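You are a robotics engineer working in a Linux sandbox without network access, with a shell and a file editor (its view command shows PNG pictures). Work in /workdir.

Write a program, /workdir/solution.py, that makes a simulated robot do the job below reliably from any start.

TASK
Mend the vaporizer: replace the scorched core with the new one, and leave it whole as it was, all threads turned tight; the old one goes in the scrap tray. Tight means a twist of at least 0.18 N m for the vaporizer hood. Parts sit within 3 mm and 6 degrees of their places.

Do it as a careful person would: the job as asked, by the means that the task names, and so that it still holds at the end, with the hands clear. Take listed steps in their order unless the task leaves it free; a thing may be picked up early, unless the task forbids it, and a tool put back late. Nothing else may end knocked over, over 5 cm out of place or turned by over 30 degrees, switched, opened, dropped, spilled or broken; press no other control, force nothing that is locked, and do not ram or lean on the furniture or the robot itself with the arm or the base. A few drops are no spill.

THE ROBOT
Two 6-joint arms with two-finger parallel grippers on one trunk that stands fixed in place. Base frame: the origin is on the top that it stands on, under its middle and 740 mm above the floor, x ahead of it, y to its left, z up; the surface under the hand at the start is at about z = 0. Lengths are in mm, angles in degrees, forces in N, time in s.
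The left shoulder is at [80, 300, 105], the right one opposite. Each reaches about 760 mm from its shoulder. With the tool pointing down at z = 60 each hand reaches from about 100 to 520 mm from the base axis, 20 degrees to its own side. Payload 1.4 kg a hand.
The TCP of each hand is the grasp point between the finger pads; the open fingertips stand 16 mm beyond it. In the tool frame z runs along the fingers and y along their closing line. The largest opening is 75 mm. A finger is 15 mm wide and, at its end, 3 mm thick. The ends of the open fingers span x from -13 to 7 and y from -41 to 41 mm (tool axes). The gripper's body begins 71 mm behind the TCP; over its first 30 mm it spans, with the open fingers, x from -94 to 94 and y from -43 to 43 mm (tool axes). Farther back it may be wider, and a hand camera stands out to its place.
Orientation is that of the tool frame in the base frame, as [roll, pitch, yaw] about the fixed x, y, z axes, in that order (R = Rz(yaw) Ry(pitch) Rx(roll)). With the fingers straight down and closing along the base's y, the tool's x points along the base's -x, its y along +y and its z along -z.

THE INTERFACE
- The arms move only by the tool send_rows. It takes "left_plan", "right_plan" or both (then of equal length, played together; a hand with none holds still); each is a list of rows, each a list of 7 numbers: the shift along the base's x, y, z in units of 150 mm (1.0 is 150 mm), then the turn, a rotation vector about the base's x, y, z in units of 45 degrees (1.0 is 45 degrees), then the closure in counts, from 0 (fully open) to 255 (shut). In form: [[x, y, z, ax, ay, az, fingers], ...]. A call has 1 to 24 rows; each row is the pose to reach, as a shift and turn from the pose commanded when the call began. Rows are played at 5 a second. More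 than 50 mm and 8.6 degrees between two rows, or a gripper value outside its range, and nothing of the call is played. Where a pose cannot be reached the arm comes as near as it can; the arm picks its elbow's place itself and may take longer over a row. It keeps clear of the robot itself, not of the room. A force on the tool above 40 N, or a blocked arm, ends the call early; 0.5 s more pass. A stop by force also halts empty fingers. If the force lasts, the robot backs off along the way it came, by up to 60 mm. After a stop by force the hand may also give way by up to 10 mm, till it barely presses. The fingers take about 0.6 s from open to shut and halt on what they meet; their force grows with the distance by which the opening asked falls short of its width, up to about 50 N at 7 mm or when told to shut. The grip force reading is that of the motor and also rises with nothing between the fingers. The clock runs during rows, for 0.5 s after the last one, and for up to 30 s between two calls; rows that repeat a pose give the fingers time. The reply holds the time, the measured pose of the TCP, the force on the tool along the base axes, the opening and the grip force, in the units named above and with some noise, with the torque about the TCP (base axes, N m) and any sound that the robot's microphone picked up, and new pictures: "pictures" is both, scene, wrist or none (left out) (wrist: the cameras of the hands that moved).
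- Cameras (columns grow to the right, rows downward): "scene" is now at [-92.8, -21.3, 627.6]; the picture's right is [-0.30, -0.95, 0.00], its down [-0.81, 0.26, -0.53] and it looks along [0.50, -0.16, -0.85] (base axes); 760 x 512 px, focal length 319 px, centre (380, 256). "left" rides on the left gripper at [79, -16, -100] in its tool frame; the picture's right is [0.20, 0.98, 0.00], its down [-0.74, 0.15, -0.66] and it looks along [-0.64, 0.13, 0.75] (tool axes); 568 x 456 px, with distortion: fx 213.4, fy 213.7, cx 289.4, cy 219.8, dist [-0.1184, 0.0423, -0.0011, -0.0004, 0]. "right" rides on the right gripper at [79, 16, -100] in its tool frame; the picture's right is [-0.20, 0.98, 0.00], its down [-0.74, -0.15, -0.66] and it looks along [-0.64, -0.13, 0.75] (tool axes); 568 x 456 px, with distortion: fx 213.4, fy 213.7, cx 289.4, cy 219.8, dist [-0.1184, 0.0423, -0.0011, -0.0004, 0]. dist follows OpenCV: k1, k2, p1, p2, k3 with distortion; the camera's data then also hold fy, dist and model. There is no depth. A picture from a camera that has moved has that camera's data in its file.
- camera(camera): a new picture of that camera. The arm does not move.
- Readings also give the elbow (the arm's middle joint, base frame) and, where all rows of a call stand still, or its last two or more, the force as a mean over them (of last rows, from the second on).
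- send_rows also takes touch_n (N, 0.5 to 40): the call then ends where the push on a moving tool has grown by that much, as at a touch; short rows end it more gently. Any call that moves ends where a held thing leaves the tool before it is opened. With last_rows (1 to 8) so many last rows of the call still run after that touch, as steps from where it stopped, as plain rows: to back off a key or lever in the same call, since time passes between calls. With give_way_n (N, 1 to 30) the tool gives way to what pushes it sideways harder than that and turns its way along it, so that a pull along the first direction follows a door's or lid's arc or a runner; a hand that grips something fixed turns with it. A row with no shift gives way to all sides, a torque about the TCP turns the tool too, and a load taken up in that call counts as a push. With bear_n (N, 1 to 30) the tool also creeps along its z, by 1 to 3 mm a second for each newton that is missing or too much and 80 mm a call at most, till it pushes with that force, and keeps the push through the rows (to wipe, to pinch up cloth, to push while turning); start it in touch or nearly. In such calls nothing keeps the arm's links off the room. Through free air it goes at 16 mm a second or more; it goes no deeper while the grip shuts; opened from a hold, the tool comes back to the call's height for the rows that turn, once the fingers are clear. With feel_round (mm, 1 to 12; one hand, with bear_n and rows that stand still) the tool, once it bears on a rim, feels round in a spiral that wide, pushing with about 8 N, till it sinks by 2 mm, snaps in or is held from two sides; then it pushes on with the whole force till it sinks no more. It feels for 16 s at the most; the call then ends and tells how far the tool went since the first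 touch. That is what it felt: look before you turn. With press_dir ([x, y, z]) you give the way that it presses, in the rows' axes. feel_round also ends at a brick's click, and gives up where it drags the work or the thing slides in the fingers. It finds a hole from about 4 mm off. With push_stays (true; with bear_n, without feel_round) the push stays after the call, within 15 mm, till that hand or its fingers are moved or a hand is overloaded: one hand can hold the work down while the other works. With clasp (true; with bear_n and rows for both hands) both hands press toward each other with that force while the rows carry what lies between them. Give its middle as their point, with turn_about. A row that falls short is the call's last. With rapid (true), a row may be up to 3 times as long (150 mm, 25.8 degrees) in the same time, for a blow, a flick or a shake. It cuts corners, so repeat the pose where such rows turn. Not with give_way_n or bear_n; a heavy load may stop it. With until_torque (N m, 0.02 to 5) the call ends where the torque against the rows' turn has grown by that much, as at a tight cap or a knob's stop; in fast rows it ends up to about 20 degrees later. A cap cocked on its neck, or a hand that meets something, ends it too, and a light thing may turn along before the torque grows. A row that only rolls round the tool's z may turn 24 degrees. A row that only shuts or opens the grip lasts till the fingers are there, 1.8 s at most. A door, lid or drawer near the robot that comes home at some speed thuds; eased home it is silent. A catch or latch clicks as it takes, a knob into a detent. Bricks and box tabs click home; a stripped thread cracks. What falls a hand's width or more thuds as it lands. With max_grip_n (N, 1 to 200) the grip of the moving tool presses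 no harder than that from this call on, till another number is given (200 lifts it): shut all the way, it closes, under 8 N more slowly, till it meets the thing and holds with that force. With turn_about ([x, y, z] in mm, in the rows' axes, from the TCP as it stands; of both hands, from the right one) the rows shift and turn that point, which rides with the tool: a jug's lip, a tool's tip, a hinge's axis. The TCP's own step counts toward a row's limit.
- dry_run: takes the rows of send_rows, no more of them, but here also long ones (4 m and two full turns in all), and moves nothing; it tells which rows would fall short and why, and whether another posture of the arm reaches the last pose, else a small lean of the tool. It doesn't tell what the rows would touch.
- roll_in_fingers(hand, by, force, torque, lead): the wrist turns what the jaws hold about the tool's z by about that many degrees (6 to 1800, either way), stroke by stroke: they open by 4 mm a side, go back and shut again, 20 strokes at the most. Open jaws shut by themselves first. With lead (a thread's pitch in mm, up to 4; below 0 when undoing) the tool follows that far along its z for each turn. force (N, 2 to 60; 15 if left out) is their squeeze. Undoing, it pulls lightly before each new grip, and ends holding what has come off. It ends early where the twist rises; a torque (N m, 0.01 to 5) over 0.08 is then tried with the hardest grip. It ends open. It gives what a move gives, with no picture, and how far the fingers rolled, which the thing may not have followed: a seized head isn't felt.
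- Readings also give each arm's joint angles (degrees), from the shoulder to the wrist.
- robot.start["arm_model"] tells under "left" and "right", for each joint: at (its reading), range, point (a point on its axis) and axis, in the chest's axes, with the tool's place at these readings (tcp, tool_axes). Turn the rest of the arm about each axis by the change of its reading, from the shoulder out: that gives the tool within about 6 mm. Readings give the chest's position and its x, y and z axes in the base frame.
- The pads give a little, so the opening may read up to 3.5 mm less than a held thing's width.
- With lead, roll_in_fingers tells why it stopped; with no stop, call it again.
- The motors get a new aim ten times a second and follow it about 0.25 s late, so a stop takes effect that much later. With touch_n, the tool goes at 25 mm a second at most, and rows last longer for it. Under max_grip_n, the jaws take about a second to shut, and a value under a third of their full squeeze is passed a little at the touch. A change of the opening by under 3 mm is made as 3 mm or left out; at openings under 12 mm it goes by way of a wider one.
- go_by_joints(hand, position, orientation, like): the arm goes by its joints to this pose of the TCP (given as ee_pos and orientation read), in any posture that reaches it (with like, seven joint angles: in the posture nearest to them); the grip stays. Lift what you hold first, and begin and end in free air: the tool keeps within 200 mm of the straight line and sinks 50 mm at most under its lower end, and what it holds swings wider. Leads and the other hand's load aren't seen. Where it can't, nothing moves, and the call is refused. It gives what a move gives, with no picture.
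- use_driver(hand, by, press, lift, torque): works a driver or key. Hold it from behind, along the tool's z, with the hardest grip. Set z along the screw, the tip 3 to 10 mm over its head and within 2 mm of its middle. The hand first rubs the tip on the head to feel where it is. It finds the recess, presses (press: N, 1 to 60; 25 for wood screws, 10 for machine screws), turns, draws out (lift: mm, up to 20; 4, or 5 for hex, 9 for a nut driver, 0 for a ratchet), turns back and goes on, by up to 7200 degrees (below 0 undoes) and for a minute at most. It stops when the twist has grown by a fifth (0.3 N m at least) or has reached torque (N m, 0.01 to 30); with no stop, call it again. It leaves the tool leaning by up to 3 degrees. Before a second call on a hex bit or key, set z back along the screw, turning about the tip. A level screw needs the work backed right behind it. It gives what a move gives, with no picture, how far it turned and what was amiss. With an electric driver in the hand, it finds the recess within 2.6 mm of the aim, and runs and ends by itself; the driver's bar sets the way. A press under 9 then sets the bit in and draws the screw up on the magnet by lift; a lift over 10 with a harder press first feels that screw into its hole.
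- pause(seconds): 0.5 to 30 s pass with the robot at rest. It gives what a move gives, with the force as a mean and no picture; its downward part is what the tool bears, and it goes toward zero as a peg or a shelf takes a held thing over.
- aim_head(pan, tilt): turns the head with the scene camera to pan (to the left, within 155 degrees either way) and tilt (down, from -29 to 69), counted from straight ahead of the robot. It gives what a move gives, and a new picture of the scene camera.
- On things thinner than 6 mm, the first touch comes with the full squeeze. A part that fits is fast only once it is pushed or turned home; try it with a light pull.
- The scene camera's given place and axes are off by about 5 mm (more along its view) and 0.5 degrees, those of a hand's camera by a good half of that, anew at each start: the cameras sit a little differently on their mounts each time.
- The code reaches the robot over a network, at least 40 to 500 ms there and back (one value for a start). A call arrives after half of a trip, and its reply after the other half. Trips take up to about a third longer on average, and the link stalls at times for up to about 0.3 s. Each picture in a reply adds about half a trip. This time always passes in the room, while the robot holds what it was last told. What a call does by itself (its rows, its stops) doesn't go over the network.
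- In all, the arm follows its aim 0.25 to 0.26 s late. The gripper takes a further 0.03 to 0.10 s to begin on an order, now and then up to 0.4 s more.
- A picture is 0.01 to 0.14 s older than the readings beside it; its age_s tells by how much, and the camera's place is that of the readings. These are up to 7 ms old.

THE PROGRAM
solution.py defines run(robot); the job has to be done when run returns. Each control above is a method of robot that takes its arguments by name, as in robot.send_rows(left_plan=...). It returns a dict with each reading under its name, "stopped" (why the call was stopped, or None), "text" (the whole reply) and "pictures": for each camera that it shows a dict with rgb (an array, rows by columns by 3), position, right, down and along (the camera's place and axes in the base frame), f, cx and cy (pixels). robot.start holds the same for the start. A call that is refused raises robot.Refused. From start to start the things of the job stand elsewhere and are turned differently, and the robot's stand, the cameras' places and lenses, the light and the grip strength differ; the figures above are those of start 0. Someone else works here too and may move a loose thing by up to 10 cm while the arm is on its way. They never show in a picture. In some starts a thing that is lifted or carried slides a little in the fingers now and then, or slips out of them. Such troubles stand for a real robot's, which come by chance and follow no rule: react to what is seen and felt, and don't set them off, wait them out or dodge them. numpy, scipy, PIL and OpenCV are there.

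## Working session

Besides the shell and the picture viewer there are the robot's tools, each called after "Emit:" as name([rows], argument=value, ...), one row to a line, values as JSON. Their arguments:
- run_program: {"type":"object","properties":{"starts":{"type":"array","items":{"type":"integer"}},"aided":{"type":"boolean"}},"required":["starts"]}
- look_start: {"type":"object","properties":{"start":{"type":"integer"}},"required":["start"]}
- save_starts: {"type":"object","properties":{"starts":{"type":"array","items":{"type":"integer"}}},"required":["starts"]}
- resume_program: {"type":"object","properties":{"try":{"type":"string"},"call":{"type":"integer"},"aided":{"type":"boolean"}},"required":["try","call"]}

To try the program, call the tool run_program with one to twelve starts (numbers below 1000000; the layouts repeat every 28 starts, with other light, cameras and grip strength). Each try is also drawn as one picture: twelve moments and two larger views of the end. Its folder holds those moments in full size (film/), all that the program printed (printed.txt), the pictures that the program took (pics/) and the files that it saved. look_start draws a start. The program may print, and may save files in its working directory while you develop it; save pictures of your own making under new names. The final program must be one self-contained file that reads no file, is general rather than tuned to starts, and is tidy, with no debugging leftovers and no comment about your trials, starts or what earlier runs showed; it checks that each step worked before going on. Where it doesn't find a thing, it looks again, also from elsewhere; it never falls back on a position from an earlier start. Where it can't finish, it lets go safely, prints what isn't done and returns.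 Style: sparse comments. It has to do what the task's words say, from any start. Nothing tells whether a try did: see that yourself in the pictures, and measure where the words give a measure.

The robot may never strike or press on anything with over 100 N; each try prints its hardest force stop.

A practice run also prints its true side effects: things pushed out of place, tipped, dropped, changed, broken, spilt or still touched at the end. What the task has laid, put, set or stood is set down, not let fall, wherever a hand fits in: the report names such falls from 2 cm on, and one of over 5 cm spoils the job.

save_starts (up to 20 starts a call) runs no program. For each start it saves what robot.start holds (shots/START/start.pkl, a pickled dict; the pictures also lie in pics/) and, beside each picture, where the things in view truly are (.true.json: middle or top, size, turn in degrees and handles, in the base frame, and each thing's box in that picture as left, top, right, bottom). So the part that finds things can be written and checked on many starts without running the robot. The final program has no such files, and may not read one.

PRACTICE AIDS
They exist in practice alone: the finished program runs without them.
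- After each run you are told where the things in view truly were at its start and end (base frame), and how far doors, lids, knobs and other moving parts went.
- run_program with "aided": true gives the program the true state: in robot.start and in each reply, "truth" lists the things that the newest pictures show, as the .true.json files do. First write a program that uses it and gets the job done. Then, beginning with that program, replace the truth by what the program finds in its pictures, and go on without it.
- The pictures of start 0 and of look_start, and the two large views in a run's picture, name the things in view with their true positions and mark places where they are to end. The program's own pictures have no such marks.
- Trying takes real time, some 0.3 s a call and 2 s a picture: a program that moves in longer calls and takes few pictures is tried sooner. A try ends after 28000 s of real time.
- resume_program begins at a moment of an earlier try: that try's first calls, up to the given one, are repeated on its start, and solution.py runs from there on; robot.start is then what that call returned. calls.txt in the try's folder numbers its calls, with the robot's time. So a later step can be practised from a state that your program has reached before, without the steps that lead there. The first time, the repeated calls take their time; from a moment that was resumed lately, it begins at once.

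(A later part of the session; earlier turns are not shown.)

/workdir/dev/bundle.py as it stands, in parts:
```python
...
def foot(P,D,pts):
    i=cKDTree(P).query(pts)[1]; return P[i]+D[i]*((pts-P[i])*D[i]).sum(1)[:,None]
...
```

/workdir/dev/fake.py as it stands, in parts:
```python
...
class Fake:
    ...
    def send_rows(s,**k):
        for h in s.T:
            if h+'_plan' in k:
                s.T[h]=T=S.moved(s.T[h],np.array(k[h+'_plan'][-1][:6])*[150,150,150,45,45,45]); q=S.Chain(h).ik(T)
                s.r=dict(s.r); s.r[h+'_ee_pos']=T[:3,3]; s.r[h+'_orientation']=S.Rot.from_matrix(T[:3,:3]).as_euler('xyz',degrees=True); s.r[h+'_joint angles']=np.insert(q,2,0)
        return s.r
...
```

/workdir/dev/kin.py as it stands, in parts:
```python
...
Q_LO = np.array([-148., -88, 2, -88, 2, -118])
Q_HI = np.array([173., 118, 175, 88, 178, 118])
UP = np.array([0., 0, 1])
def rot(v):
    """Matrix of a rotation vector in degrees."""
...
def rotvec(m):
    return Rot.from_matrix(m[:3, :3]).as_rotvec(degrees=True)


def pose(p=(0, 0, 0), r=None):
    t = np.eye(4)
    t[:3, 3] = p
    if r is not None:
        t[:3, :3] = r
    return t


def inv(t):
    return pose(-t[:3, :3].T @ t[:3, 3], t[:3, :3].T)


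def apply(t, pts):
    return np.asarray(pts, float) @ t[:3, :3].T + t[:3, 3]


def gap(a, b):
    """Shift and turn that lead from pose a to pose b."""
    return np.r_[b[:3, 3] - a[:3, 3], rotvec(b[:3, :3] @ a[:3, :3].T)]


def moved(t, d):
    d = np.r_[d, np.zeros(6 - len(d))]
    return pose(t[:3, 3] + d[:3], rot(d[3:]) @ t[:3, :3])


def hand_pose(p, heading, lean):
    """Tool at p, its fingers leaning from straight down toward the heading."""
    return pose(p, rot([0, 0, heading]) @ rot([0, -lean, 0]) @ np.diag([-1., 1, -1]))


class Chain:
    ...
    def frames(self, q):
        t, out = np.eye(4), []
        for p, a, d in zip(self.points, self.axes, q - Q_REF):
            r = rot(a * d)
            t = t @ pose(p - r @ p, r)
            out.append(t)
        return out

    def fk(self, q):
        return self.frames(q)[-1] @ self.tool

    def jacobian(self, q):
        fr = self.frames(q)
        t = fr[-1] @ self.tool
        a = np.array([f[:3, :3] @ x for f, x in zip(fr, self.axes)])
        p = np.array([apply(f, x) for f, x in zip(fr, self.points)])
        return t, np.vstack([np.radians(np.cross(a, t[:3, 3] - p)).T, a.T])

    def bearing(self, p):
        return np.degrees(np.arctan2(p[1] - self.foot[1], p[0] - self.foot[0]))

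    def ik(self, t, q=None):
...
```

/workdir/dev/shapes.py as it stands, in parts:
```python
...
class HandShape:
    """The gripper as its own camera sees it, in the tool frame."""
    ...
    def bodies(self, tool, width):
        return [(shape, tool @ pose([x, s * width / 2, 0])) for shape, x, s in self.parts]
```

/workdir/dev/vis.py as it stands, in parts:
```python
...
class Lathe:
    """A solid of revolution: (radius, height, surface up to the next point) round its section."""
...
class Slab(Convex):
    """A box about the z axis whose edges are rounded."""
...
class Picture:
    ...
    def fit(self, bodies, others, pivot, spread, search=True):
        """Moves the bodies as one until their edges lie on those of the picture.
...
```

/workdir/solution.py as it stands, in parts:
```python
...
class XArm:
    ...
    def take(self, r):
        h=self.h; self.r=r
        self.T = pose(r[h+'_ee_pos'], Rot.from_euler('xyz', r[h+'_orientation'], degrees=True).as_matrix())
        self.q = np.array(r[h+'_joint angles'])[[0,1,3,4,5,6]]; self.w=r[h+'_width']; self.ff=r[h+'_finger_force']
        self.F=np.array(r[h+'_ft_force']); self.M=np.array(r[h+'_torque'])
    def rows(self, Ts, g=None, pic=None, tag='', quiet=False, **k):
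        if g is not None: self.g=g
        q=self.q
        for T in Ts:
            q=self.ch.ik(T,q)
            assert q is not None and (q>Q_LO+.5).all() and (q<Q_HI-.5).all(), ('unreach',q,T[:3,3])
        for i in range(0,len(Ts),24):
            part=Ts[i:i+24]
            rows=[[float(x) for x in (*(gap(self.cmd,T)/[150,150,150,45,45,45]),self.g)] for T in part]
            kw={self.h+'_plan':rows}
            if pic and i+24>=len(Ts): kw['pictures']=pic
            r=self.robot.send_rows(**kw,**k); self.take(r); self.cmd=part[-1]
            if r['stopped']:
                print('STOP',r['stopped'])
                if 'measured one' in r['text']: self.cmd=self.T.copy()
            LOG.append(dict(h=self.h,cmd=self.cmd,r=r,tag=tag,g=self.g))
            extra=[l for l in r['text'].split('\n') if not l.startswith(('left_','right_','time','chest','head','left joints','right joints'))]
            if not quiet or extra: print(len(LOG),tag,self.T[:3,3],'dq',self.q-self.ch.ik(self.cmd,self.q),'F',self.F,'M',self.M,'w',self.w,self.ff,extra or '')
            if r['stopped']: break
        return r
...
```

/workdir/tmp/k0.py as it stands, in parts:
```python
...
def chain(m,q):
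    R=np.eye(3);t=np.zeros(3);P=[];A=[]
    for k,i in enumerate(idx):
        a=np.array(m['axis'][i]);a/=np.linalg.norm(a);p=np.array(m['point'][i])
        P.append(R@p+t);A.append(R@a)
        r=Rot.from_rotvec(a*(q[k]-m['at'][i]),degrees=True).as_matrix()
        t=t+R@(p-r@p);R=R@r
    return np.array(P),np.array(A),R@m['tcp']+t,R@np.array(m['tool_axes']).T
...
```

```bash
cd /workdir; cat >> dev/shapes.py <<'EOF'


BLOCK = Slab(70, 65, 1.8, 56.3, 9, 'wood')
PLATE = Slab(62.1, 57.3, 56.3, 58.2, .2, 'plate')
HOOD = Lathe((27, 0, 'teal'), (27, 29.7, 'black'), (27.1, 60.9, 'teal'), (27, 80.4, 'teal'), (21.6, 89, 'teal'),
             (13, 96, 'teal'), (0, 96))
MOUTH = Lathe((15, 12, 'blind'), (15, 26, 'blind'), (9, 26, 'blind'), (9, 55, 'blind'), (0, 55))
EOF
cat > dev/arm.py <<'EOF'
from shapes import *  #DEV

ROW_UNITS = np.array([150., 150, 150, 45, 45, 45])
LINK_MASSES = [(1, 80, 240, 1.3), (2, 200, 420, 1.), (3, 350, 390, .45), (4, 335, 350, .4), (5, 320, 280, .7)]
# How far each joint trails its command, and where it rests, in degrees.
DRAG = np.array([.2, .33, .45, .3, .27, .28])
DROOP = np.array([0, -.03, .1, .02, 0, 0])


class Trouble(Exception):
    pass


class Arm:
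    """One arm, with a running estimate of how its true pose differs from its readings."""

    def __init__(self, robot, side):
        self.robot, self.side, self.chain, self.shape = robot, side, Chain(side), HandShape(side)
        self.q, self.play, self.closure, self.squeeze = None, 0., 0., 200
        self.state, self.cov = np.zeros(36), np.eye(36)
        self.take(robot.start)
        self.cmd = self.read.copy()
        self.mount = inv(self.read) @ Picture(robot.start['pictures'][side]).pose

    def take(self, reply):
        self.reply = reply
        get = lambda name: np.array(reply[f'{self.side}_{name}'], float)
        self.read = pose(get('ee_pos'), Rot.from_euler('xyz', get('orientation'), degrees=True).as_matrix())
        self.width, self.grip_force = float(get('width')), float(get('finger_force'))
        self.force, self.torque = get('ft_force'), get('torque')
        joints = get('joint angles')[[0, 1, 3, 4, 5, 6]]
        q = self.chain.ik(self.read, joints)
        self.follow(joints if q is None else q)
        self.pose = moved(self.read, self.error(self.q))

    def follow(self, q):
        if self.q is not None:
            self.play = np.clip(self.play - (q[0] - self.q[0]) / .17, -1, 1)
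            keep = np.ones(len(self.state))
            keep[3:12] = np.exp(-.03 - np.abs(q - self.q).max() / 25)
            self.state, self.cov = self.state * keep, self.cov * np.outer(keep, keep) + np.diag(1 - keep ** 2)
        self.q = q

    def error_terms(self, q):
        """The expected error of the reading, and its growth with each unknown: passing errors,
        joint zeros, sag under the arm's weight, play in the first joint and the hand's seat."""
        frames, (t, j) = self.chain.frames(q), self.chain.jacobian(q)
        load = np.zeros(6)
        for link, x, z, mass in LINK_MASSES:
            centre = apply(frames[link], [x, self.chain.foot[1], z])
            for i, f in enumerate(frames[:link + 1]):
                lever, axis = centre - apply(f, self.chain.points[i]), f[:3, :3] @ self.chain.axes[i]
                load[i] += .00981 * mass * (axis[1] * lever[0] - axis[0] * lever[1])
        seat = np.kron(np.diag([.5, .3]), t[:3, :3])
        terms = np.c_[np.zeros((6, 3)), j * .06, np.eye(6)[:, :3] * .25, j * [.7, .7, .7, 1.5, 1.5, 1.5],
                      (j * load)[:, 1:5] * [.2, .2, .6, .6], j[:, 4] * np.tanh(load[4] / .05) * .3,
                      j[:, 0] * self.play * .06, seat, np.eye(6)[:, :3] * 1.5, frames[2][:, :3].repeat([1, 1, 1, 3], 0)]
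        return j @ (load * [0, .08, .08, .3, 0, 0]) + j[:, 0] * self.play * .16, terms

    def error(self, q):
        usual, terms = self.error_terms(q)
        return usual + terms @ self.state

    def joints_for(self, target, seed):
        q = self.chain.ik(target, seed)
        if q is not None:
            q = self.chain.ik(moved(target, -self.error(q)), q)
        if q is None or (q < Q_LO + .7).any() or (q > Q_HI - .7).any():
            raise Trouble(f'the {self.side} arm cannot reach {target[:3, 3].round()}')
        return q

    def send(self, commands, picture=False, **options):
        """Plays commanded poses; tells whether they ran to their end."""
        for i in range(0, len(commands), 24):
            part = commands[i:i + 24]
            rows = [[*map(float, gap(self.cmd, t) / ROW_UNITS), float(self.closure)] for t in part]
            extra = {'pictures': 'wrist'} if picture and i + 24 >= len(commands) else {}
            reply = self.robot.send_rows(**{self.side + '_plan': rows}, **extra, **options)
            if not reply['stopped']:
                for t in part[-3:-1]:
                    q = self.chain.ik(t, self.q)
                    if q is not None and np.abs(gap(t, part[-1])).max() > 5:
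                        self.follow(q)
            self.take(reply)
            self.cmd = self.read.copy() if reply['stopped'] or 'out of reach' in reply['text'] else part[-1]
            LOG.append(dict(h=self.side, r=reply, cmd=self.cmd, pose=self.pose, mount=self.mount, tag=TAG[0], opt=options))  #DEV
            note(self)  #DEV
            if reply['stopped']:
                return False
        return True

    def move(self, *targets, step=25., turn=7., rest=0, **options):
        """Goes through true poses in straight lines, leading each joint by its friction."""
        commands, q, last = [], self.q, self.pose
        held = self.chain.ik(self.cmd, q)
        lead = np.zeros(6) if held is None else (held - q + DROOP).clip(-DRAG, DRAG)
        for target in targets:
            d = gap(last, target)
            n = int(max(np.linalg.norm(d[:3]) / step, np.linalg.norm(d[3:]) / turn)) + 1
            for i in range(1, n + 1):
                before, q = q, self.joints_for(moved(last, d * i / n), q)
                lead = (lead + 5 * (q - before)).clip(-DRAG, DRAG)
                commands.append(self.chain.fk(q + lead - DROOP))
            last = target
        return self.send(self.bridge(commands[0]) + commands + commands[-1:] * rest, **options)

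    def bridge(self, first):
        d = gap(self.cmd, first)
        n = int(max(np.linalg.norm(d[:3]) / 48, np.linalg.norm(d[3:]) / 8.4)) + 1
        return [moved(self.cmd, d * i / n) for i in range(1, n)]

    def set_width(self, width, squeeze=None, rows=3, **options):
        self.closure = 255 * (1 - np.clip(width, 0, 75) / 75)
        if squeeze:
            options['max_grip_n'] = squeeze
        self.send([self.cmd] * rows, **options)

    def picture(self):
        if self.side not in self.reply.get('pictures', {}):
            self.send([self.cmd], picture=True)
        pic = Picture(self.reply['pictures'][self.side])
        pic.pose = self.pose @ self.mount
        return pic

    def fingers(self):
        return self.shape.bodies(self.pose, self.width)

    def find_mount(self):
        pic = self.picture()
        pic.pose, pic.ground = self.mount, 'room'
        motion, found, _ = pic.fit(self.shape.bodies(pose(), self.width), [], self.mount[:3, 3], [3, 3, 3, .35, .35, .35])
        if found > .6:
            self.mount = inv(motion) @ self.mount
        return found

    def sight(self, site, shapes, others=(), loose=(30, 30, 10)):
        """Corrects the estimate of the arm and of the site's place from the shapes that stand there."""
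        pic, pivot = self.picture(), site[:3, 3] + [0, 0, 80]
        carry = np.eye(6)
        carry[:3, 3:] = np.radians(np.cross(np.eye(3), pivot - self.pose[:3, 3]).T)
        h = -carry @ self.error_terms(self.q)[1]
        h[[0, 1, 5], [0, 1, 2]] = 1
        noise = np.diag([.15, .15, .15, .1, .1, .1]) ** 2
        spread = h @ self.cov @ h.T + noise
        motion, found, info = pic.fit([(s, site @ t) for s, t in shapes], self.fingers() + list(others), pivot,
                                      np.linalg.cholesky(spread))
        seen = np.r_[apply(motion, pivot) - pivot, rotvec(motion)]
        print('   sight', round(found, 2), seen, 'sd', np.sqrt(np.diag(spread)))  #DEV
        if found < .5:
            return None
        gain = self.cov @ h.T @ np.linalg.inv(spread)
        self.state = self.state + gain @ seen
        self.cov = self.cov - gain @ (spread - np.linalg.inv(np.linalg.inv(spread) + info)) @ gain.T
        site = moved(site, [*self.state[:2], 0, 0, 0, self.state[2]])
        self.state[:3] = 0
        self.pose = moved(self.read, self.error(self.q))
        return site

    def doubt_site(self, shift, turn):
        self.cov[[0, 1, 2], [0, 1, 2]] += np.square([shift, shift, turn])
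EOF
cat > dev/devhead.py <<'EOF'
import pickle, contextlib, traceback
import numpy as np
np.set_printoptions(precision=2, suppress=True, linewidth=220)
LOG=[];TAG=['']
def thing(r,n):
    for t in r.get('truth',[]):
        if t['name']==n: return t
def note(a):
    r=a.reply
    extra=[l for l in r['text'].split('\n') if not l.startswith(('left_','right_','time','chest','head','left joints','right joints'))]
    print(len(LOG),TAG[0],a.pose[:3,3].round(1),'lag',gap(a.cmd,a.read)[[0,1,2,5]].round(1),'F',a.force,'Mz',a.torque[2],'w',a.width,a.grip_force,*extra)
def tr(a,*names):
    for t in a.reply.get('truth',[]):
        if any(n in t['name'] for n in names) and 'centre' in t: print('      T',t['name'],t['centre'],t['yaw'],t['tilt'],t['foot_top_z'])
EOF
cat > dev/devtail.py <<'EOF'
_run = run
def run(robot):
    with open('out.txt','w') as f, contextlib.redirect_stdout(f):
        try: _run(robot)
        except Exception: traceback.print_exc(file=f)
    pickle.dump((robot.start,LOG),open('log.pkl','wb'))
    print(''.join(open('out.txt').readlines()[-2:])[-260:])
EOF
cat > dev/mk.sh <<'EOF'
#!/bin/bash
# dev build: mk.sh main1.py [main2.py ...]
cd /workdir/dev; cat devhead.py kin.py vis.py shapes.py arm.py "$@" devtail.py | grep -v 'import \*  #DEV' > ../solution.py; python3 -m py_compile ../solution.py
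EOF
chmod +x dev/mk.sh
cat > dev/x3.py <<'EOF'
def begin(robot):
    a=Arm(robot,'right'); print('mount',a.find_mount())
    v=thing(robot.start,'desk vaporizer'); site=pose([*v['centre'][:2],0],rot([0,0,v['yaw']]))
    b=a.chain.bearing(site[:3,3]); u=rot([0,0,b])[:,0]
    whole=[(BLOCK,pose()),(PLATE,pose()),(HOOD,pose([0,0,62])),(MOUTH,pose([0,0,146]))]
    a.move(hand_pose([370,-300,150],0,10),hand_pose([370,-300,240],0,28))
    for hd in(35,-35,0):
        a.move(hand_pose(site[:3,3]-rot([0,0,hd])@u*40+UP*225,b+hd,25),rest=1,picture=True); site=a.sight(site,whole)
    a.move(hand_pose(site[:3,3]-u*3+UP*170,b,20),rest=1,picture=True); site=a.sight(site,whole)
    return a,site,b,whole
def run(robot):
    a,site,b,whole=begin(robot)
    at=lambda hd,z: hand_pose(site[:3,3]-rot([0,0,b+hd])[:,0]*3+UP*z,b+hd,20)
    z=135
    a.move(at(0,z),step=10,rest=1,picture=True); site=a.sight(site,whole)
    for k in range(9):
        TAG[0]='back'; a.move(*[at(h,z) for h in ([25,0,-25,-50] if k else [-25,-50])],rest=1,picture=True); tr(a,'hood','desk')
        TAG[0]='grip'; a.set_width(0,30)
        for hs in([-25,0],[25,50]):
            TAG[0]='turn'; a.move(*[at(h,z) for h in hs],rest=2)
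        z0=a.pose[2,3]
        TAG[0]='pull'; a.move(at(50,z+6),step=3,rest=2,picture=True); tr(a,'hood','desk','mouth')
        if a.pose[2,3]-z0>4.3:
            a.move(at(50,z+14),step=3,rest=2,picture=True); tr(a,'hood','desk','mouth')
            if a.pose[2,3]-z0>11: break
        a.move(at(50,z),step=3)
        TAG[0]='open'; a.set_width(70)
    else: return
    TAG[0]='lift'
    a.move(at(25,z+16),at(0,z+20),rest=1,picture=True); tr(a,'hood')
    for dz in (45,70,92): a.move(at(0,z+dz),step=6,rest=1,picture=True); tr(a,'hood')
    a.move(hand_pose([300,-390,z+92],-20,22),rest=1,picture=True)
    a.move(hand_pose([300,-390,z-62+10],-20,20),rest=2,picture=True); tr(a,'hood')
    TAG[0]='down'
    for dz in range(6,-14,-2): a.move(hand_pose([300,-390,z-62+dz],-20,20),rest=2)
    a.set_width(75,picture=True); tr(a,'hood','mouth')
    a.move(hand_pose([300,-390,190],-20,20),step=12)
    TAG[0]='look'
    for hd,d,zz in((0,40,175),(40,0,170),(-40,0,170),(0,10,135),(0,40,120)):
        a.move(hand_pose(site[:3,3]-rot([0,0,b+hd])[:,0]*d+UP*zz,b+hd,20),rest=1,picture=True)
    print(a.reply['truth'])
EOF
dev/mk.sh x3.py
```

```text
(no output)
```

Emit:
run_program(starts=[8], aided=true)

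```text
start 8: the program ran to its end; ended at 148 s after 69 calls; force stops 0; side effects: none; picture: runs/006_start8/film.png
truly, at the start (base frame, mm): desk vaporizer middle [281.0, -132.0, 38.0], turned -93.0 degrees; new core middle [404.0, -218.0, 20.0], turned -66.0 degrees; mouthpiece middle [281.0, -132.0, 173.0], turned -93.0 degrees; vaporizer hood middle [281.0, -132.0, 110.0], turned -93.0 degrees; scrap tray inside top [457.0, -376.0, 4.0], turned -104.0 degrees; scrap tray middle [457.0, -376.0, 11.0], turned -104.0 degrees; tissue box middle [670.0, -330.0, 63.0], turned -71.0 degrees; leaflet middle [610.0, 51.0, 133.0], turned -97.0 degrees; vape box middle [670.0, -540.0, 11.0], turned -56.0 degrees
truly, at the end (base frame, mm): desk vaporizer middle [281.0, -132.0, 38.0], turned -93.0 degrees; new core middle [404.0, -218.0, 20.0], turned -66.0 degrees; mouthpiece middle [281.0, -132.0, 180.0], turned 30.0 degrees; vaporizer hood middle [281.0, -132.0, 117.0], turned 76.0 degrees; leaflet middle [610.0, 51.0, 133.0], turned -97.0 degrees; scrap tray middle [457.0, -376.0, 11.0], turned -104.0 degrees; tissue box middle [670.0, -330.0, 63.0], turned -71.0 degrees
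68 pull [ 280.9 -131.7  141.7] lag [-0.2  3.2 10.1 -0.3] F [ 0.5 -0.4  5.3] Mz 0.09 w 52.8 27.3
69 open [ 280.7 -131.2  142.1] lag [ 0.1  3.1 10.5 -0.5] F [-0.2  0.6  0.8] Mz -0.03 w 69.9 0.1
```

```bash
cd /workdir; cut -c1-200 runs/006_start8/out.txt | head -120
```

```text
mount 0.8098159509202454
1  [ 370.2 -300.8  239.7] lag [-1.5  2.2 -5.2  0. ] F [ 0.8 -1.1  0. ] Mz 0.05 w 75.0 0.1
2  [ 269.1 -171.9  226. ] lag [ 1.6 -2.8  3.3 -0.7] F [ 0.3 -0.3  0.1] Mz -0.01 w 75.0 0.0
   sight 0.91 [ 0.54  1.72 -2.4   0.04  0.3  -0.13] sd [12.08  9.79  8.56  1.68  2.2   1.92]
3  [ 240.9 -132.9  224.7] lag [-0.7 -0.4 -1.4  0.3] F [ 0.2 -1.  -1.6] Mz 0.03 w 75.0 0.1
   sight 0.87 [ 1.17  0.55  0.84  0.59 -0.2  -0.08] sd [2.93 3.19 1.2  0.71 0.7  0.36]
4  [ 248.  -154.6  225.7] lag [-0.6  0.9  0.9 -0.1] F [0.7 1.7 0.6] Mz -0.01 w 75.0 0.0
   sight 0.78 [-0.09  0.42  0.02  0.06 -0.02  0.05] sd [0.94 0.9  0.91 0.21 0.24 0.26]
5  [ 277.4 -134.8  172.4] lag [-2.8 -0.1  5.6 -0.1] F [-0.7  0.4 -0.4] Mz -0.02 w 75.0 0.1
   sight 0.77 [-0.31 -0.88 -0.88 -0.07  0.13 -0.12] sd [0.67 0.64 0.96 0.2  0.23 0.2 ]
6  [ 278.3 -133.4  136.8] lag [-0.4  1.1  2.3 -0.2] F [0.6 0.5 1.2] Mz -0.05 w 75.0 0.1
   sight 0.74 [-0.25  0.04  0.48  0.06 -0.   -0.08] sd [0.51 0.47 0.55 0.16 0.17 0.18]
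7 back [ 277.8 -131.4  135.3] lag [-1.  -1.  -0.6  0. ] F [-1.6 -2.8 -2.5] Mz 0.04 w 75.0 0.1
      T desk vaporizer [281.0, -132.0, 38.0] -93.0 0 [0.0, 76.0]
      T vaporizer hood [281.0, -132.0, 110.0] -93.0 0 [62.0, 158.0]
8 grip [ 277.6 -130.9  135.1] lag [-1.2 -0.5 -0.8  0.1] F [-2.3 -2.8  0.6] Mz 0.1 w 52.8 30.5
9 turn [ 277.9 -133.   135.8] lag [-0.   0.4  1.1 -0.3] F [0.9 1.6 1.5] Mz -0.03 w 52.8 30.4
10 turn [ 280.5 -134.   135.6] lag [-1.6  0.5 -0.3 -0.2] F [-1.5 -0.3  0.7] Mz -0.04 w 52.8 30.0
11 pull [ 281.3 -134.6  135.9] lag [-1.4  0.6 -5.9  0. ] F [-3.  -0.6 -4.8] Mz -0.03 w 52.8 30.4
      T desk vaporizer [281.0, -132.0, 38.0] -93.0 0 [0.0, 76.0]
      T mouthpiece [281.0, -132.0, 173.0] 8.0 0 [146.0, 201.0]
      T vaporizer hood [281.0, -132.0, 111.0] 8.0 0 [63.0, 159.0]
12 pull [ 280.7 -134.   135.7] lag [ 0.3  1.   1.  -0.1] F [3.4 1.  3.6] Mz 0.04 w 52.8 30.7
13 open [ 280.7 -133.9  135.6] lag [ 0.4  1.   0.9 -0. ] F [ 0.4 -1.1 -0.6] Mz 0.01 w 69.9 0.0
14 back [ 277.5 -131.4  134. ] lag [-1.5 -1.  -1.9 -0.1] F [-1.6 -1.  -2. ] Mz 0.01 w 69.9 0.1
      T desk vaporizer [281.0, -132.0, 38.0] -93.0 0 [0.0, 76.0]
      T vaporizer hood [281.0, -132.0, 111.0] 7.0 0 [63.0, 158.0]
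15 grip [ 277.6 -130.8  134.4] lag [-1.3 -0.5 -1.5 -0. ] F [-2.1 -2.2  0.2] Mz 0.06 w 53.7 30.3
16 turn [ 277.9 -133.2  135. ] lag [-0.1  0.2  0.3 -0.5] F [ 1.6 -0.1  2.1] Mz 0.0 w 53.7 30.4
17 turn [ 280.3 -134.2  134.9] lag [-1.8  0.3 -1.  -0.5] F [-0.9 -0.9 -0.4] Mz -0.01 w 53.7 29.9
18 pull [ 280.6 -134.2  135.2] lag [-1.9  0.7 -6.7  0.2] F [-3.8  0.4 -4.8] Mz -0.01 w 53.7 29.4
      T desk vaporizer [281.0, -132.0, 38.0] -93.0 0 [0.0, 76.0]
      T mouthpiece [281.0, -132.0, 174.0] 107.0 0 [147.0, 201.0]
      T vaporizer hood [281.0, -132.0, 112.0] 107.0 0 [64.0, 159.0]
19 pull [ 280.6 -134.5  135.1] lag [-1.   2.2  0.4  0.6] F [1.7 1.2 0.7] Mz 0.03 w 53.7 30.2
20 open [ 280.3 -134.8  135.1] lag [-1.4  2.   0.4  0.6] F [0.8 1.2 0.6] Mz 0.01 w 69.6 0.0
21 back [ 278.4 -132.1  135.2] lag [-1.  -1.3 -0.7  0.4] F [-1.  -0.4 -2.3] Mz 0.03 w 69.6 0.0
      T desk vaporizer [281.0, -132.0, 38.0] -93.0 0 [0.0, 76.0]
      T vaporizer hood [281.0, -132.0, 111.0] 107.0 0 [64.0, 159.0]
22 grip [ 279.  -131.2  136. ] lag [-0.5 -0.2  0.1  0. ] F [-0.7 -2.   0.1] Mz -0.03 w 53.1 29.5
23 turn [ 279.  -132.4  136.4] lag [ 1.   0.9  1.7 -0.5] F [0.4 0.1 1.5] Mz -0.08 w 53.1 29.9
24 turn [ 280.6 -132.8  136.4] lag [-1.5  1.7  0.5 -0.4] F [-2.   0.4  0.2] Mz -0.08 w 53.1 29.7
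25 pull [ 281.1 -133.2  136.7] lag [-2.2  2.9 -5.1  0.1] F [-4.7 -0.7 -5.4] Mz -0.03 w 53.1 29.5
      T desk vaporizer [281.0, -132.0, 38.0] -93.0 0 [0.0, 76.0]
      T mouthpiece [281.0, -133.0, 175.0] -154.0 0 [148.0, 202.0]
      T vaporizer hood [281.0, -132.0, 112.0] -152.0 0 [65.0, 160.0]
26 pull [ 281.  -133.1  136.5] lag [-0.9  3.5  1.8  0.2] F [0.5 0.4 2.3] Mz -0.08 w 53.1 29.3
27 open [ 281.3 -134.   136. ] lag [-0.7  2.7  1.3  0.1] F [2.  1.4 1.3] Mz 0.01 w 70.2 0.0
28 back [ 279.2 -132.   136.4] lag [-0.  -1.3  0.5  0.2] F [-0.9 -0.9  0.7] Mz 0.01 w 70.2 0.3
      T desk vaporizer [281.0, -132.0, 38.0] -93.0 0 [0.0, 76.0]
      T vaporizer hood [281.0, -132.0, 112.0] -153.0 0 [65.0, 160.0]
29 grip [ 279.7 -131.   137.2] lag [ 0.5 -0.3  1.3  0.1] F [-1.3 -2.3  2.1] Mz 0.04 w 53.4 29.4
30 turn [ 279.7 -131.8  137.7] lag [ 1.7  1.7  3.1 -0.4] F [1.2 1.4 1.6] Mz -0.03 w 53.4 28.6
31 turn [ 280.7 -132.1  137.7] lag [-1.4  2.4  1.8 -0.4] F [-1.2 -0.1 -0.5] Mz -0.01 w 53.1 28.2
32 pull [ 281.3 -132.6  137.9] lag [-1.1  2.3 -3.9  0.1] F [-2.2  0.2 -3.5] Mz 0.0 w 53.1 28.7
      T desk vaporizer [281.0, -132.0, 38.0] -93.0 0 [0.0, 76.0]
      T mouthpiece [281.0, -133.0, 176.0] -61.0 0 [149.0, 203.0]
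      T vaporizer hood [281.0, -132.0, 113.0] -55.0 0 [65.0, 161.0]
33 pull [ 281.  -132.5  137.7] lag [0.4 2.9 3.  0.5] F [3.1 0.3 2.3] Mz 0.07 w 53.1 28.8
34 open [ 281.2 -134.5  136.5] lag [0.4 1.2 1.8 0.2] F [1.3 0.6 2.1] Mz 0.02 w 70.2 0.0
35 back [ 278.4 -131.2  136.9] lag [-0.4 -1.1  1.   0.1] F [-0.3 -0.7 -0.7] Mz 0.03 w 70.2 0.1
      T desk vaporizer [281.0, -132.0, 38.0] -93.0 0 [0.0, 76.0]
      T vaporizer hood [281.0, -132.0, 113.0] -56.0 0 [65.0, 161.0]
36 grip [ 279.  -130.6  137.6] lag [ 0.  -0.4  1.7  0.1] F [-0.6 -2.1  0.4] Mz 0.0 w 53.7 29.1
37 turn [ 278.9 -132.1  137.9] lag [ 0.9  1.3  3.3 -0.9] F [1.1 0.3 2.3] Mz -0.06 w 53.7 29.3
38 turn [ 280.5 -132.9  138.2] lag [-1.6  1.6  2.3 -0.5] F [-2.1  1.3 -0.7] Mz -0.05 w 53.7 28.8
39 pull [ 281.  -133.3  138.4] lag [-2.1  2.4 -3.4  0.1] F [-3.4 -0.1 -4.7] Mz -0.03 w 53.7 28.4
      T desk vaporizer [281.0, -132.0, 38.0] -93.0 0 [0.0, 76.0]
      T mouthpiece [281.0, -132.0, 177.0] 29.0 0 [150.0, 204.0]
      T vaporizer hood [281.0, -132.0, 114.0] 44.0 0 [66.0, 162.0]
40 pull [ 280.9 -133.3  138.3] lag [-0.9  3.4  3.6  0.2] F [0.9 1.  3.4] Mz -0.01 w 53.7 29.0
41 open [ 281.  -133.5  138. ] lag [-0.7  3.   3.3  0.2] F [1.4 0.8 1.2] Mz 0.03 w 69.6 0.0
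42 back [ 278.5 -132.1  137.6] lag [-1.  -1.   1.7  0.4] F [-0.7 -1.6  0.8] Mz -0.01 w 69.6 0.1
      T desk vaporizer [281.0, -132.0, 38.0] -93.0 0 [0.0, 76.0]
      T vaporizer hood [281.0, -132.0, 114.0] 43.0 0 [66.0, 162.0]
43 grip [ 279.3 -130.9  139. ] lag [-0.2  0.2  3.1  0. ] F [-0.1 -1.2  2.7] Mz 0.0 w 53.1 30.2
44 turn [ 279.1 -132.3  138.9] lag [ 1.2  1.   4.3 -0.6] F [-1.   0.5  3.8] Mz -0.09 w 52.8 29.7
45 turn [ 280.6 -132.2  139.3] lag [-1.5  2.3  3.4 -0.8] F [-0.5  1.   1.7] Mz -0.05 w 52.8 29.2
46 pull [ 281.1 -132.7  139.6] lag [-1.9  2.9 -2.2 -0.3] F [-1.3  0.5 -4.5] Mz -0.07 w 52.8 29.8
      T desk vaporizer [281.0, -132.0, 38.0] -93.0 0 [0.0, 76.0]
      T mouthpiece [279.0, -132.0, 179.0] 119.0 6 [150.0, 207.0]
      T vaporizer hood [281.0, -132.0, 115.0] 142.0 0 [67.0, 163.0]
47 pull [ 280.8 -132.5  139.3] lag [-1.   3.6  6.9 -0.4] F [0.7 1.9 5.6] Mz -0.06 w 52.8 29.2
48 open [ 280.7 -132.2  139.5] lag [-1.1  3.9  7.1 -0.3] F [-0.4  0.6  0.3] Mz 0.0 w 69.9 0.1
49 back [ 278.8 -133.3  138.4] lag [-0.9 -2.1  2.5  0.2] F [-2.4 -1.8 -0.2] Mz 0.01 w 69.9 0.1
      T desk vaporizer [281.0, -132.0, 38.0] -93.0 0 [0.0, 76.0]
      T vaporizer hood [281.0, -132.0, 115.0] 142.0 0 [67.0, 163.0]
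50 grip [ 279.9 -131.1  139.2] lag [0.2 0.1 3.3 0.2] F [0.6 0.  2.3] Mz 0.03 w 53.7 26.7
51 turn [ 279.5 -131.6  139.4] lag [ 1.6  1.7  4.8 -0.6] F [0.6 0.8 2.8] Mz -0.03 w 53.7 26.2
52 turn [ 280.7 -131.8  139.4] lag [-1.4  2.7  3.5 -0.5] F [-1.3  0.5  2.3] Mz -0.07 w 53.4 26.2
53 pull [ 281.1 -132.1  139.6] lag [-2.1  3.8 -2.2  0.3] F [-3.6  0.6 -2.1] Mz -0.03 w 53.4 26.3
      T desk vaporizer [281.0, -132.0, 38.0] -93.0 0 [0.0, 76.0]
      T mouthpiece [281.0, -132.0, 178.0] -151.0 0 [151.0, 205.0]
      T vaporizer hood [281.0, -132.0, 116.0] -119.0 0 [68.0, 163.0]
54 pull [ 280.7 -132.   139.3] lag [-1.   4.4  6.6  0.6] F [-0.4  0.1  4.5] Mz 0.07 w 53.4 26.1
55 open [ 280.7 -131.6  139.6] lag [-0.9  4.7  6.9  0.6] F [-0.6  0.1  0.5] Mz 0.0 w 69.6 0.1
56 back [ 279.2 -133.1  139.3] lag [-0.3 -2.1  3.4  0.5] F [-2.3 -2.7  1.6] Mz 0.02 w 69.6 0.1
      T desk vaporizer [281.0, -132.0, 38.0] -93.0 0 [0.0, 76.0]
      T vaporizer hood [281.0, -132.0, 116.0] -120.0 0 [68.0, 163.0]
57 grip [ 280.2 -131.4  140.1] lag [ 0.5 -0.2  4.2  0.1] F [-1.2 -1.5  2.1] Mz 0.03 w 53.4 29.5
58 turn [ 279.8 -131.1  140.2] lag [ 1.9  2.2  5.6 -0.9] F [0.9 0.5 3.7] Mz -0.07 w 53.4 29.2
59 turn [ 280.6 -131.6  140.1] lag [-1.5  2.9  4.3 -0.4] F [-0.4  1.   1.4] Mz -0.08 w 53.4 28.9
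60 pull [ 280.7 -131.7  140.5] lag [-2.   3.7 -1.3 -0.1] F [-3.1  0.1 -2.7] Mz -0.04 w 53.4 28.8
      T desk vaporizer [281.0, -132.0, 38.0] -93.0 0 [0.0, 76.0]
      T mouthpiece [281.0, -132.0, 179.0] -57.0 0 [152.0, 206.0]
      T vaporizer hood [281.0, -132.0, 116.0] -20.0 0 [69.0, 164.0]
61 pull [ 280.8 -132.   140.1] lag [-1.   3.9  8.4 -0.2] F [0.5 1.2 5.7] Mz -0.03 w 53.4 29.3
62 open [ 280.5 -131.4  140.4] lag [-1.1  4.3  8.8 -0.2] F [ 0.   1.  -0.2] Mz -0.01 w 70.5 0.3
63 back [ 279.4 -133.   140.2] lag [ 0.2 -2.3  4.3  0.1] F [-1.8 -2.2  2.3] Mz 0.05 w 70.5 0.6
      T desk vaporizer [281.0, -132.0, 38.0] -93.0 0 [0.0, 76.0]
      T vaporizer hood [281.0, -132.0, 116.0] -21.0 0 [69.0, 164.0]
64 grip [ 280.1 -131.2  141.7] lag [ 0.5 -0.   5.8  0.1] F [-1.2 -1.1  2.1] Mz 0.04 w 52.8 27.3
65 turn [ 280.  -131.4  141.9] lag [ 2.1  1.9  7.3 -0.7] F [-0.4  0.5  6. ] Mz -0.09 w 52.8 26.8
66 turn [ 280.8 -131.5  141.8] lag [-1.3  3.   6.  -0.7] F [0.  0.7 3. ] Mz -0.04 w 52.8 26.7
67 pull [ 281.4 -132.1  142.1] lag [-1.3  3.2  0.3 -0.2] F [-2.2  0.  -1.6] Mz -0.05 w 52.8 27.1
      T desk vaporizer [281.0, -132.0, 38.0] -93.0 0 [0.0, 76.0]
      T mouthpiece [281.0, -132.0, 180.0] 30.0 0 [153.0, 207.0]
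      T vaporizer hood [281.0, -132.0, 117.0] 76.0 0 [69.0, 165.0]
68 pull [ 280.9 -131.7  141.7] lag [-0.2  3.2 10.1 -0.3] F [ 0.5 -0.4  5.3] Mz 0.09 w 52.8 27.3
69 open [ 280.7 -131.2  142.1] lag [ 0.1  3.1 10.5 -0.5] F [-0.2  0.6  0.8] Mz -0.03 w 69.9 0.1
```

```bash
cd /workdir && ls . dev dev/tmp 2>/dev/null | head -120 && wc -l dev/*.py
```

```text
.:
__pycache__
dev
pics
runs
shots
solution.py
start0
tmp

dev:
arm.py
bundle.py
devhead.py
devtail.py
fake.py
kin.py
mk.sh
shapes.py
util.py
vis.py
x1.py
x2.py
x3.py
xarm.py
  160 dev/arm.py
   44 dev/bundle.py
   14 dev/devhead.py
    7 dev/devtail.py
   16 dev/fake.py
  100 dev/kin.py
   32 dev/shapes.py
   36 dev/util.py
  282 dev/vis.py
   26 dev/x1.py
   10 dev/x2.py
   41 dev/x3.py
   45 dev/xarm.py
  813 total
```

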